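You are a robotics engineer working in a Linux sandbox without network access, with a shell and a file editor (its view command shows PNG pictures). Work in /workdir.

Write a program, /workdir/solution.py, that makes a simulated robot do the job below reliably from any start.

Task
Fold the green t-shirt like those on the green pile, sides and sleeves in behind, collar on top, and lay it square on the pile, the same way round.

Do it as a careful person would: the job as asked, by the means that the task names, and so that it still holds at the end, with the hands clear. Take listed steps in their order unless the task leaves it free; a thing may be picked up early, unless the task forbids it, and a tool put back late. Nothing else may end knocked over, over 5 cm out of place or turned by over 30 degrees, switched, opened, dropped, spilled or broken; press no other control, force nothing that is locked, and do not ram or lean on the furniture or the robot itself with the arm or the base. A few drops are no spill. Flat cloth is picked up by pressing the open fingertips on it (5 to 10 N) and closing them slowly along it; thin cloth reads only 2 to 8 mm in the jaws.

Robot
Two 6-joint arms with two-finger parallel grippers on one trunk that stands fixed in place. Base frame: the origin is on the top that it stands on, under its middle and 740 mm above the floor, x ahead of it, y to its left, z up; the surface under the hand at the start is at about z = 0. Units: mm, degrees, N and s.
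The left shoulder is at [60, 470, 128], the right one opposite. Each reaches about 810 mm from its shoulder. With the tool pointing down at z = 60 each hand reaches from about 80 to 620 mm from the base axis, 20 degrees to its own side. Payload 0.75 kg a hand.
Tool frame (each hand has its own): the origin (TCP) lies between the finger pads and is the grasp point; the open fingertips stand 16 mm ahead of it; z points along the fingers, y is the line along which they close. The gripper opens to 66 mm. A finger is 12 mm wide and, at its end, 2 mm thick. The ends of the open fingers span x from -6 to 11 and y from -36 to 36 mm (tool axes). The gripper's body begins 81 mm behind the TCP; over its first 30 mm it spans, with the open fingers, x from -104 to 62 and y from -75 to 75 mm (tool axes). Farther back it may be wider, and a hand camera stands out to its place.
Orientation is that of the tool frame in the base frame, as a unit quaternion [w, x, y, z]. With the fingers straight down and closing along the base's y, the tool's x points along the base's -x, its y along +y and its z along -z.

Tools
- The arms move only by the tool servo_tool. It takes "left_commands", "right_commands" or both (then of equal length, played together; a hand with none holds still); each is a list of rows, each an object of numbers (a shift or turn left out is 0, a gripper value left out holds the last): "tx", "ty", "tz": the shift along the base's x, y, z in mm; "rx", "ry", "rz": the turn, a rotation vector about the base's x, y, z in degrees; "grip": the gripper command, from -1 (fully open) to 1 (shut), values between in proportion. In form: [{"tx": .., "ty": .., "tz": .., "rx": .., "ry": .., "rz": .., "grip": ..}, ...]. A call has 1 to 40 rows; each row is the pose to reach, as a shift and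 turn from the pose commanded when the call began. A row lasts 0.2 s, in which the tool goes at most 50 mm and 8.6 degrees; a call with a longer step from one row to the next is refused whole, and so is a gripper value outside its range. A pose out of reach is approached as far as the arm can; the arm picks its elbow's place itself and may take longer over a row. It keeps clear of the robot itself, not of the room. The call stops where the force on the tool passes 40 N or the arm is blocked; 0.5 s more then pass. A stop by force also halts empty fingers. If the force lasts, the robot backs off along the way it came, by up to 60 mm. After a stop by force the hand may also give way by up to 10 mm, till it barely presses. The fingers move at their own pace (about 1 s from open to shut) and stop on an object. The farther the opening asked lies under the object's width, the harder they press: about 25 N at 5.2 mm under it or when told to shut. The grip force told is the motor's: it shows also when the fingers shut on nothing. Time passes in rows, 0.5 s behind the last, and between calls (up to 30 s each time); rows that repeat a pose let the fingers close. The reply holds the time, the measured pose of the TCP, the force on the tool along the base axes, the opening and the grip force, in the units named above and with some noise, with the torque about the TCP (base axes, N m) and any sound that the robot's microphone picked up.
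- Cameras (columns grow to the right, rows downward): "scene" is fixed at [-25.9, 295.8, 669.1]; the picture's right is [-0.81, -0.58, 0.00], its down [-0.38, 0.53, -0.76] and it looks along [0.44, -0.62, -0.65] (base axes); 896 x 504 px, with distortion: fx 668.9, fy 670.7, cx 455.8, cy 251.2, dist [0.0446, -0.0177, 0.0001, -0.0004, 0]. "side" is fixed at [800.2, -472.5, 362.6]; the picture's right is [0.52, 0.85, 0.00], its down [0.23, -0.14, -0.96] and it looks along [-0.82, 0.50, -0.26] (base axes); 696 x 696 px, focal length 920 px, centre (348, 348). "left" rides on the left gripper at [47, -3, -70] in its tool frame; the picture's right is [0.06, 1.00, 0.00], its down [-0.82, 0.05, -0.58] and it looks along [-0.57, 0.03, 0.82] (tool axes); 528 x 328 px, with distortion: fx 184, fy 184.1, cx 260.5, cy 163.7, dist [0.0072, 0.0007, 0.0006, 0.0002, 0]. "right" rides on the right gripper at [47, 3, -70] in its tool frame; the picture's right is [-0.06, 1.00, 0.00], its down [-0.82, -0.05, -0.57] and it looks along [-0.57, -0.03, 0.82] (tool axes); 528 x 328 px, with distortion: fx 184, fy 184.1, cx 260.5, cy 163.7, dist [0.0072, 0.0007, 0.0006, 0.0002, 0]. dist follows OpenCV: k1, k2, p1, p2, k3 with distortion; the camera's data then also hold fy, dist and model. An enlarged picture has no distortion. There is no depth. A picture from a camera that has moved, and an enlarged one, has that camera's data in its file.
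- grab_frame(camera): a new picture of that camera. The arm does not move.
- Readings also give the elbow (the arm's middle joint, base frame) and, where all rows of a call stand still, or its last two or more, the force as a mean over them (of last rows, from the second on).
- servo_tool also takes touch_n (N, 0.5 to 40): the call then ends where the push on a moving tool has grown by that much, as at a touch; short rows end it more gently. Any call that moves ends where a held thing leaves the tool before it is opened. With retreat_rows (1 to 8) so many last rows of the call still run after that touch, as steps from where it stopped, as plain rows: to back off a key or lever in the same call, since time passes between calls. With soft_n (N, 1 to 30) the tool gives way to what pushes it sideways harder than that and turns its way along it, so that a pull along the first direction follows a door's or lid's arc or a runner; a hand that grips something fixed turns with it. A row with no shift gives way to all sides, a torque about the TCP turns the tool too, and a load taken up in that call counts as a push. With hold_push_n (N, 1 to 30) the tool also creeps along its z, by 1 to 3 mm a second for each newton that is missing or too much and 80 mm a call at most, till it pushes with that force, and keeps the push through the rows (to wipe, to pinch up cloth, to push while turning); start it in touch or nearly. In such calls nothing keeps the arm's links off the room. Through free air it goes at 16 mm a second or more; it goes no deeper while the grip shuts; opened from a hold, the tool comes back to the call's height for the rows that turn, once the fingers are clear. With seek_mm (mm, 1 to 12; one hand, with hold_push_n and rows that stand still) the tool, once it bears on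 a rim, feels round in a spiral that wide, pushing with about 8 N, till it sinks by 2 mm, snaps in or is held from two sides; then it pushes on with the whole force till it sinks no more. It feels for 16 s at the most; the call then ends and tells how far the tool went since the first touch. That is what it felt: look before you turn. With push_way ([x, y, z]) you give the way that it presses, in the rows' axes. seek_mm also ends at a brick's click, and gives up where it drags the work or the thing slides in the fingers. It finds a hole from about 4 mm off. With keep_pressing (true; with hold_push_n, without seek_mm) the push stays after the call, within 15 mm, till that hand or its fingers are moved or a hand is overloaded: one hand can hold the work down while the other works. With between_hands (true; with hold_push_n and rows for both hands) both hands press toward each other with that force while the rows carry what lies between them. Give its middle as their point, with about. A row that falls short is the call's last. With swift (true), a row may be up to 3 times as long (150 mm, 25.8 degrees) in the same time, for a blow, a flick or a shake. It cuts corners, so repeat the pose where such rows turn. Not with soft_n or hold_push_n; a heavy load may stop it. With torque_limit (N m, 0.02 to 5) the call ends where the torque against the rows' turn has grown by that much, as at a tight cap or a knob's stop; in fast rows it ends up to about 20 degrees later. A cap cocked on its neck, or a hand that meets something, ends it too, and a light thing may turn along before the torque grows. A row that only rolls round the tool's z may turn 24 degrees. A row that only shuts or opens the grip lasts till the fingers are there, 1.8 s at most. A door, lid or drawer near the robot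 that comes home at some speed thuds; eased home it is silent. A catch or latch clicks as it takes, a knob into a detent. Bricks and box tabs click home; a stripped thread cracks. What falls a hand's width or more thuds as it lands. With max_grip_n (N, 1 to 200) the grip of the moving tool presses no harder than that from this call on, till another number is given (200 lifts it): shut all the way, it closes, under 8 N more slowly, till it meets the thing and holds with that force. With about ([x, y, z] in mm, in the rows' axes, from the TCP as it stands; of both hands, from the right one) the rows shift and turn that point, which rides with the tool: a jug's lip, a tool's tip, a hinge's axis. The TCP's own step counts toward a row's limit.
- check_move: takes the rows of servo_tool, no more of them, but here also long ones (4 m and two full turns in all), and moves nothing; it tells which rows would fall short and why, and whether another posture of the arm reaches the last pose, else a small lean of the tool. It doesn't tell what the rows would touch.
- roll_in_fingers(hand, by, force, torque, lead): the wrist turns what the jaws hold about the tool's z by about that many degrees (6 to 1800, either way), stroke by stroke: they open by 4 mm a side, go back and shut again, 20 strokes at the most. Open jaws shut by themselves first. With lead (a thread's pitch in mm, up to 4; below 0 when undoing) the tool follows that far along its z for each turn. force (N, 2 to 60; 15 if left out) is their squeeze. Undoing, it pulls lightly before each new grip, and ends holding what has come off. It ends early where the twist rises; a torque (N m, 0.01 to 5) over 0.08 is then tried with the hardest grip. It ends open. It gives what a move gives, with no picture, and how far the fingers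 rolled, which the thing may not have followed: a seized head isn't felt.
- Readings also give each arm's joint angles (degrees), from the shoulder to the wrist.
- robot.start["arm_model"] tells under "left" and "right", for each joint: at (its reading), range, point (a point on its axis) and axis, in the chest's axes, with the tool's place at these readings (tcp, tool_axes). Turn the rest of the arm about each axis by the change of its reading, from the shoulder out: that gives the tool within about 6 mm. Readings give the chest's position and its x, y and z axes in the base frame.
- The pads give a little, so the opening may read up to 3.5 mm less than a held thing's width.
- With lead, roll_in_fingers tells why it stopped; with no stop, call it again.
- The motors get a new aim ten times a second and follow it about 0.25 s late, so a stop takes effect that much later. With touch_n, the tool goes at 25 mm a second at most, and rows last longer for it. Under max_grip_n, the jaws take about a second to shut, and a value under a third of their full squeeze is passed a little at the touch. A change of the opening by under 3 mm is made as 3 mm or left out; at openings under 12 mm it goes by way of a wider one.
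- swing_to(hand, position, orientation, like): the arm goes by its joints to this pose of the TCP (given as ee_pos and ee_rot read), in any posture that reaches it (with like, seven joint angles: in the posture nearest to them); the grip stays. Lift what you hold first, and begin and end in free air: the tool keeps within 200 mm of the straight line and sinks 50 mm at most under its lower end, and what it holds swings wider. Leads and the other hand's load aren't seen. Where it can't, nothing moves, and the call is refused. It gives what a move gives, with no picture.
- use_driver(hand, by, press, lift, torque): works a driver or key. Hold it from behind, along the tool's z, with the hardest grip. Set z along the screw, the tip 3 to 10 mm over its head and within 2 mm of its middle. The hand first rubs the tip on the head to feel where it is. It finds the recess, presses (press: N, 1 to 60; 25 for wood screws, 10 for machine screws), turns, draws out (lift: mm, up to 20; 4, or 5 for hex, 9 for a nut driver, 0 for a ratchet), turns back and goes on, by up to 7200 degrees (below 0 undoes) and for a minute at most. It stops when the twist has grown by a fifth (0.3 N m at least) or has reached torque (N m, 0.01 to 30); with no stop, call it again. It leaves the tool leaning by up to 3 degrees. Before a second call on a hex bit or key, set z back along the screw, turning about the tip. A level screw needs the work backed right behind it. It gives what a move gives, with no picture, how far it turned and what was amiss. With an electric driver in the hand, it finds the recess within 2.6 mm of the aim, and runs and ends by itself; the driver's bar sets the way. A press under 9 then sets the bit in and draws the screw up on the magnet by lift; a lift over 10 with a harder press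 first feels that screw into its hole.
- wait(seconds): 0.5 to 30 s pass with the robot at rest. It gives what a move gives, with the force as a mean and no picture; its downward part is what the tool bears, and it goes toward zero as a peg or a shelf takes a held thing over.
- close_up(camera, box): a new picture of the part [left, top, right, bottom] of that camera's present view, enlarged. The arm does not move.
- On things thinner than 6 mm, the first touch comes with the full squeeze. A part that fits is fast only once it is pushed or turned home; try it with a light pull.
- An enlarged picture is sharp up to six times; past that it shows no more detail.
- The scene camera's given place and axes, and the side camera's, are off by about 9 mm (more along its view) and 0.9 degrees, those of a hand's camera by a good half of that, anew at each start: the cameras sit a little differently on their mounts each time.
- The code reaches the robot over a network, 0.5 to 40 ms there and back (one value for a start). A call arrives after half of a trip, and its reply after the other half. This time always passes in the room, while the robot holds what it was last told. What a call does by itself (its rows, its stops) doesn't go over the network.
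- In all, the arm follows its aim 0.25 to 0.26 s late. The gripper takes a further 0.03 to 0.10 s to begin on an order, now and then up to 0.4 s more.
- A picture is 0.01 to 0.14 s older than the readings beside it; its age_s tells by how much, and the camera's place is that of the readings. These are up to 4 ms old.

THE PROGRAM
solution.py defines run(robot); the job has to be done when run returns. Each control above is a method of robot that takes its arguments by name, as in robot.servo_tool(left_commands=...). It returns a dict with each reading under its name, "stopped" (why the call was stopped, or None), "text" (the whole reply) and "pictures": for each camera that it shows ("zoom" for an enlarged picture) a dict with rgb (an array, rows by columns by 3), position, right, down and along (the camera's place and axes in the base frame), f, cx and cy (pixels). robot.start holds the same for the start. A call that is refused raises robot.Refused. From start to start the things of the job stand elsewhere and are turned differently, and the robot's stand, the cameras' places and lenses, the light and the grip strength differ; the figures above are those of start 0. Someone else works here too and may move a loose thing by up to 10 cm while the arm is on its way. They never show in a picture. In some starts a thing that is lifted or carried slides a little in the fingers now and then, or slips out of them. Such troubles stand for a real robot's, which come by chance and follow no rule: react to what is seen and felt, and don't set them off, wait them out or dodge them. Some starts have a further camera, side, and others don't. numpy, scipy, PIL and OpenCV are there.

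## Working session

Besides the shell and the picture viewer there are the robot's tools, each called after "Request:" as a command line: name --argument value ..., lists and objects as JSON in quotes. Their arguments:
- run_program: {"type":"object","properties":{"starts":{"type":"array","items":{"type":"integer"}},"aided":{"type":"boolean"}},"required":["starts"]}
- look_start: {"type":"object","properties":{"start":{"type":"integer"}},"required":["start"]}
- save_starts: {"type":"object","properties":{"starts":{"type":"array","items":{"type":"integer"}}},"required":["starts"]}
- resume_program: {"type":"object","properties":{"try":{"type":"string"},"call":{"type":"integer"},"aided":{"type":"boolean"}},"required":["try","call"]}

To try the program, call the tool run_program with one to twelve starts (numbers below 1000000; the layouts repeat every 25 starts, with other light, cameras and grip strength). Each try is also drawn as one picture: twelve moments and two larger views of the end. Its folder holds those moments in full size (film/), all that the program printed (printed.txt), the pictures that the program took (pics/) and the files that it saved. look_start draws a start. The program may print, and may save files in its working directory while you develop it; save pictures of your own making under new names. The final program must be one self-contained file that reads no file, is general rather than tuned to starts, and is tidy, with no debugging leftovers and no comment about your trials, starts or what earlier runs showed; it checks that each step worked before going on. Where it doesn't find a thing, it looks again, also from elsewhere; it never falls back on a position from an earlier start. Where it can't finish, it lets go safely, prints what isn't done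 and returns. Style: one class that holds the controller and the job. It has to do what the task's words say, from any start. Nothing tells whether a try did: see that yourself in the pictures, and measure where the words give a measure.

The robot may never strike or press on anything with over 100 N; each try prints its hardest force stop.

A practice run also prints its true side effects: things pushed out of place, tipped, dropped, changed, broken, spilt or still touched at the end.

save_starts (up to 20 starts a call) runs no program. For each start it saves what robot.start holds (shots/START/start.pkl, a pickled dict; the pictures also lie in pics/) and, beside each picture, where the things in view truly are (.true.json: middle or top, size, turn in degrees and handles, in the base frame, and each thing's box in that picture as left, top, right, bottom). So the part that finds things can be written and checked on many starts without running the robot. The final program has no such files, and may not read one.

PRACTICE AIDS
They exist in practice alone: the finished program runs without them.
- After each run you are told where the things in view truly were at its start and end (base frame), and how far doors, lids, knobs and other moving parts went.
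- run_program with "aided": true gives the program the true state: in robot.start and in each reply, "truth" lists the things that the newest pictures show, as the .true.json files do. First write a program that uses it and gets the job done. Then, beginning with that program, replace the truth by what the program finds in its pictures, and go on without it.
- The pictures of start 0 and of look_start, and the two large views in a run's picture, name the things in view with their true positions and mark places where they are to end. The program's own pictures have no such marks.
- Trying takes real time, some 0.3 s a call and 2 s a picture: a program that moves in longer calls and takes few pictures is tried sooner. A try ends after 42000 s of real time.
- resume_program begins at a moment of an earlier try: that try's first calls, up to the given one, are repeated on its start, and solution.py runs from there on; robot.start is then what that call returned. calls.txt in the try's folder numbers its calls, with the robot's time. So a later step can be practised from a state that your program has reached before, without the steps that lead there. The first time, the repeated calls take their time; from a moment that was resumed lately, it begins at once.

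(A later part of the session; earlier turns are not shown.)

View /workdir/view/m.jpg

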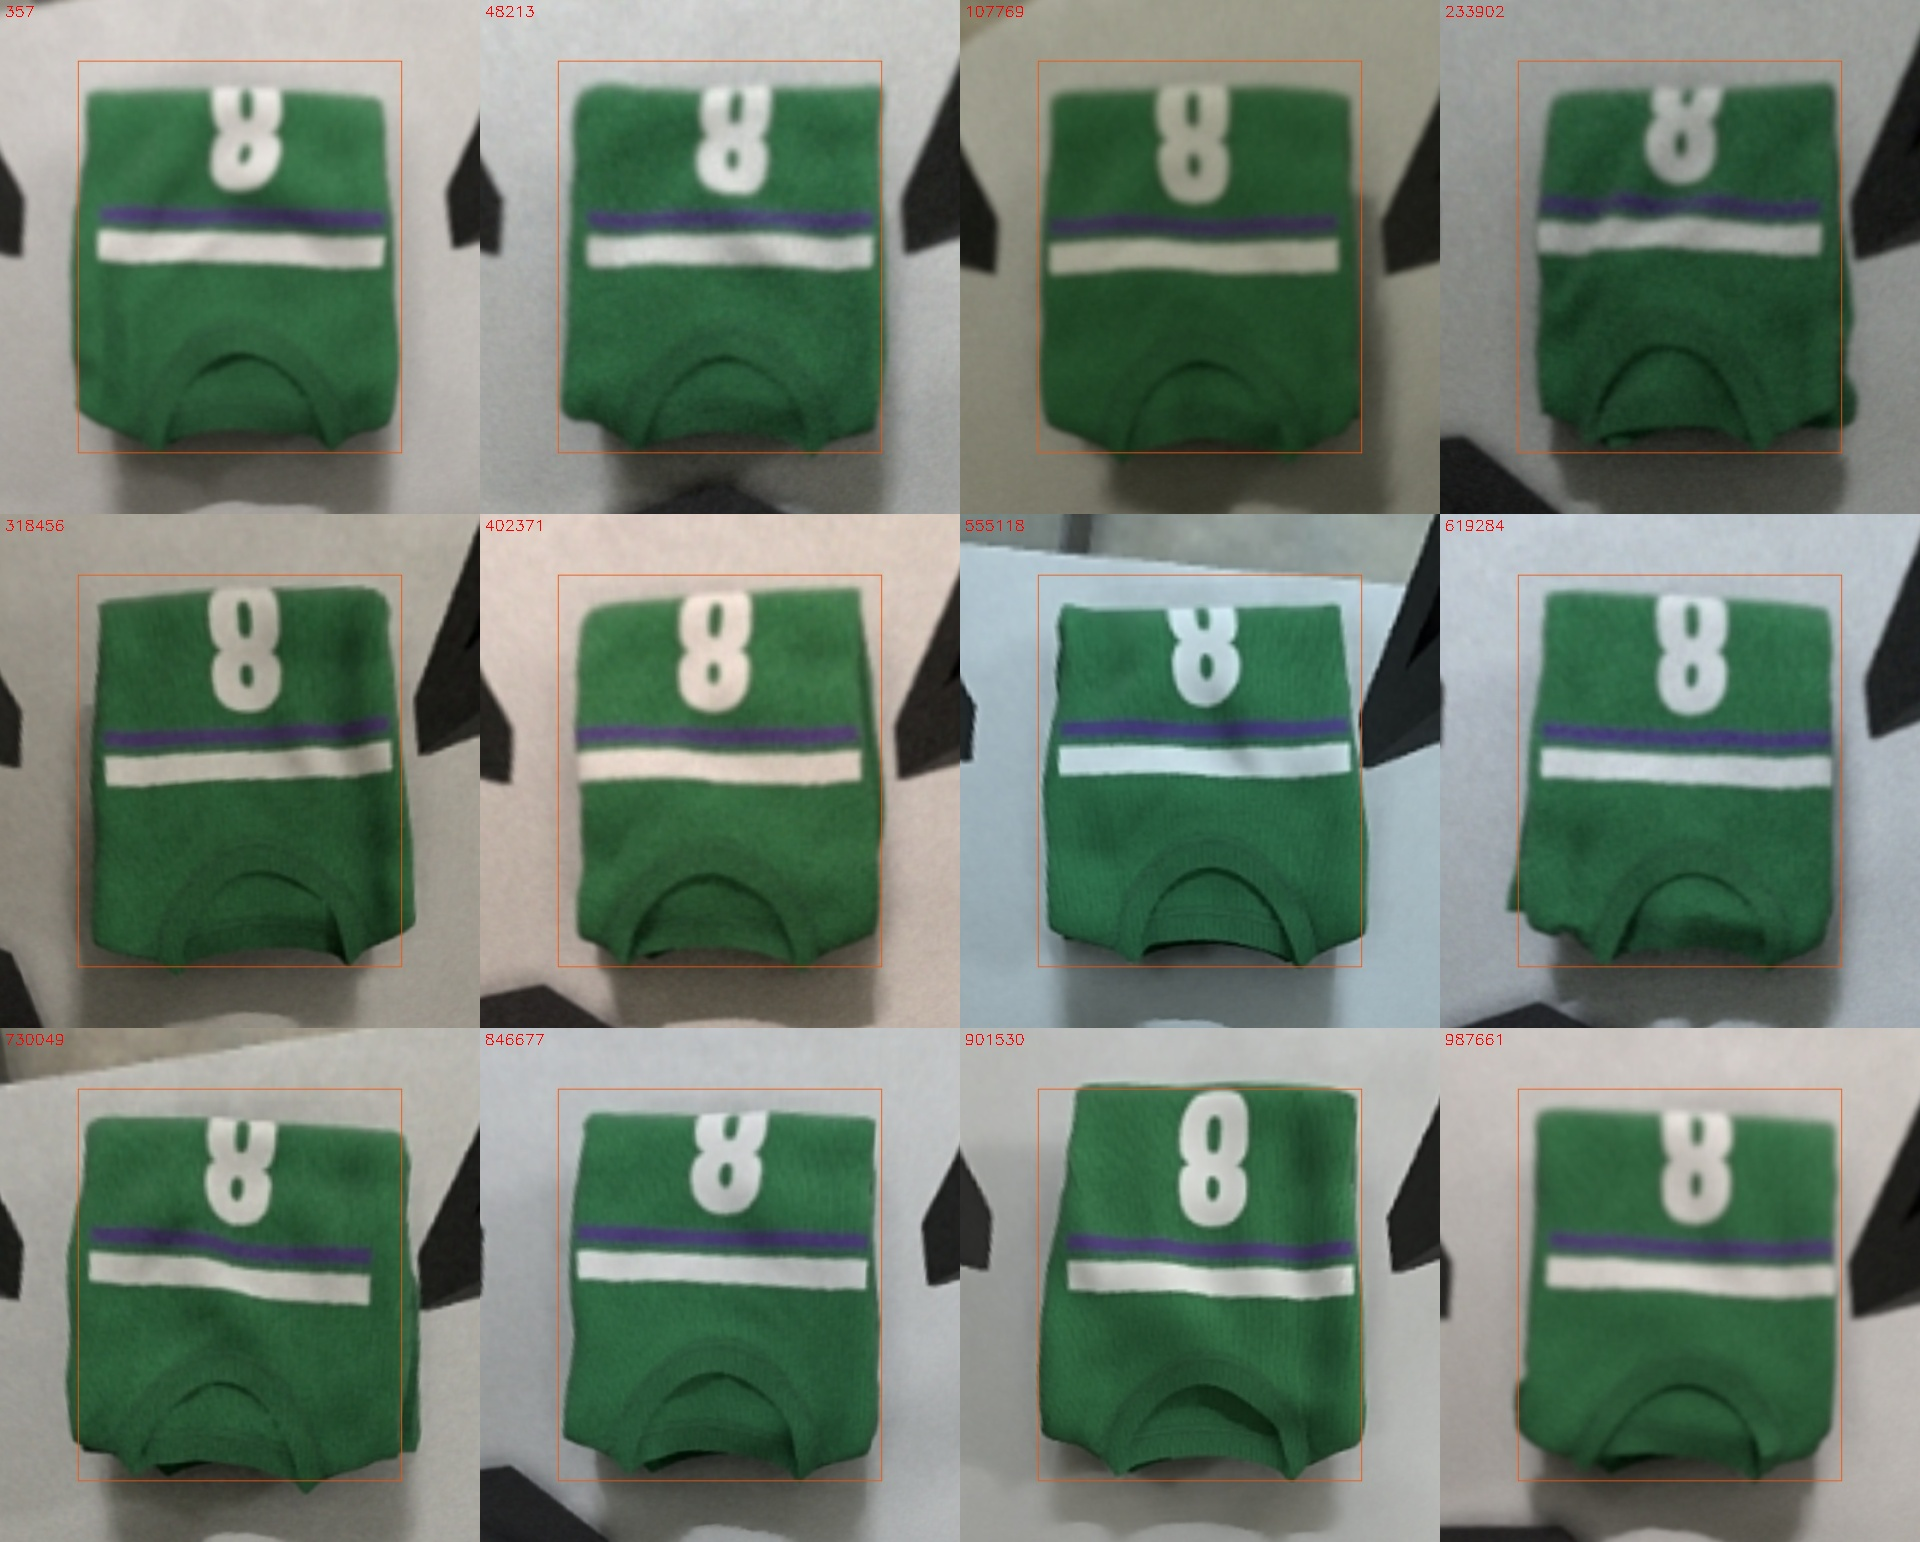

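```bash
cd /workdir && python3 - <<'E'
import cv2,numpy as np,glob
rows=[]
for r,n in ((173,233902),(173,730049),(169,334),(173,619284)):
    a=cv2.imread(f'view/j/start{n}.jpg'); a=np.uint8(255*(a/255.)**.6); a=cv2.resize(a,(476,510))
    cv2.putText(a,str(n),(4,18),0,.7,(0,0,255),2); cv2.line(a,(400,490),(400+int(15*1.7),490),(0,0,255),3); cv2.putText(a,'15mm',(390,480),0,.5,(0,0,255),1)
    im=cv2.imread(sorted(glob.glob(f'runs/{r}_start{n}/film/*.png'))[-1]); f=im.astype(float)
    g=((f[...,1]-np.maximum(f[...,0],f[...,2]))/(f[...,1]+12)>0.2).astype(np.uint8)
    k,l,st,c=cv2.connectedComponentsWithStats(cv2.morphologyEx(g,cv2.MORPH_CLOSE,np.ones((25,25))))
    cc=c[1+st[1:,4].argmax()] if k>1 else (400,250)
    t=cv2.resize(cv2.getRectSubPix(im,(238,200),tuple(map(float,cc))),(476,400),interpolation=cv2.INTER_CUBIC)
    rows.append(np.vstack([a,np.uint8(255*(t/255.)**.7)]))
cv2.imwrite('view/m3.jpg',np.hstack(rows))
E
cmp solution.py runs/173_start357/solution.py && echo same
```

```text
same
```

View /workdir/view/m3.jpg

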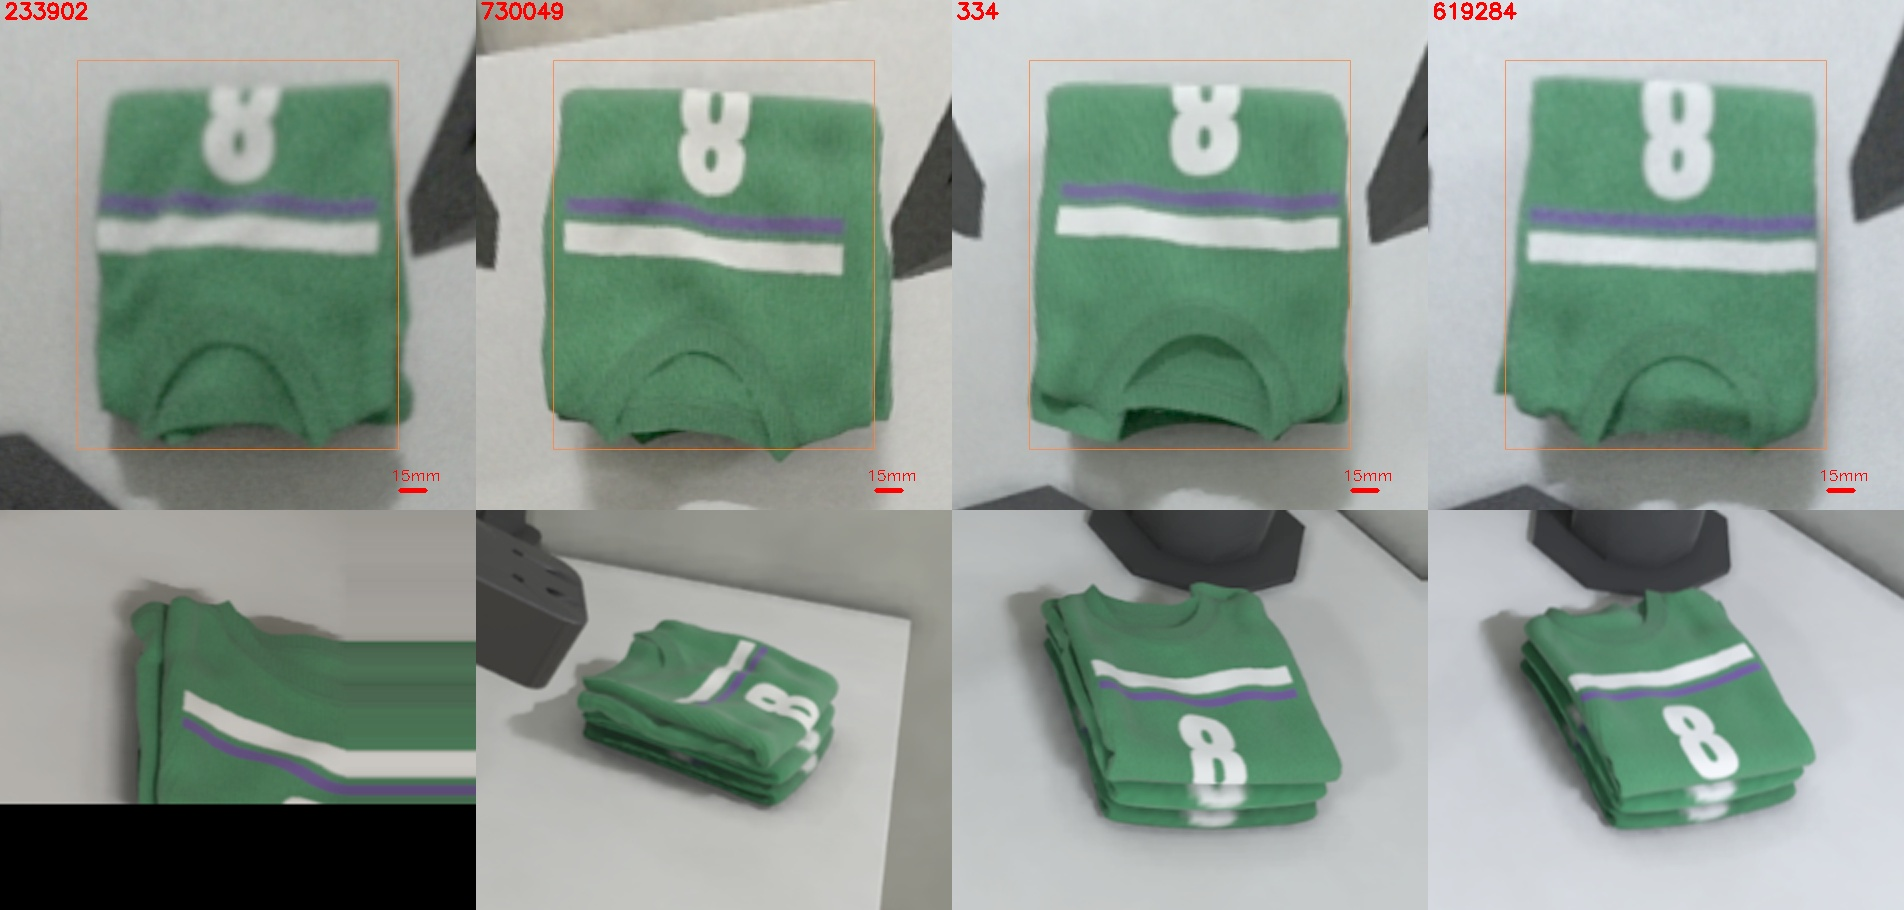

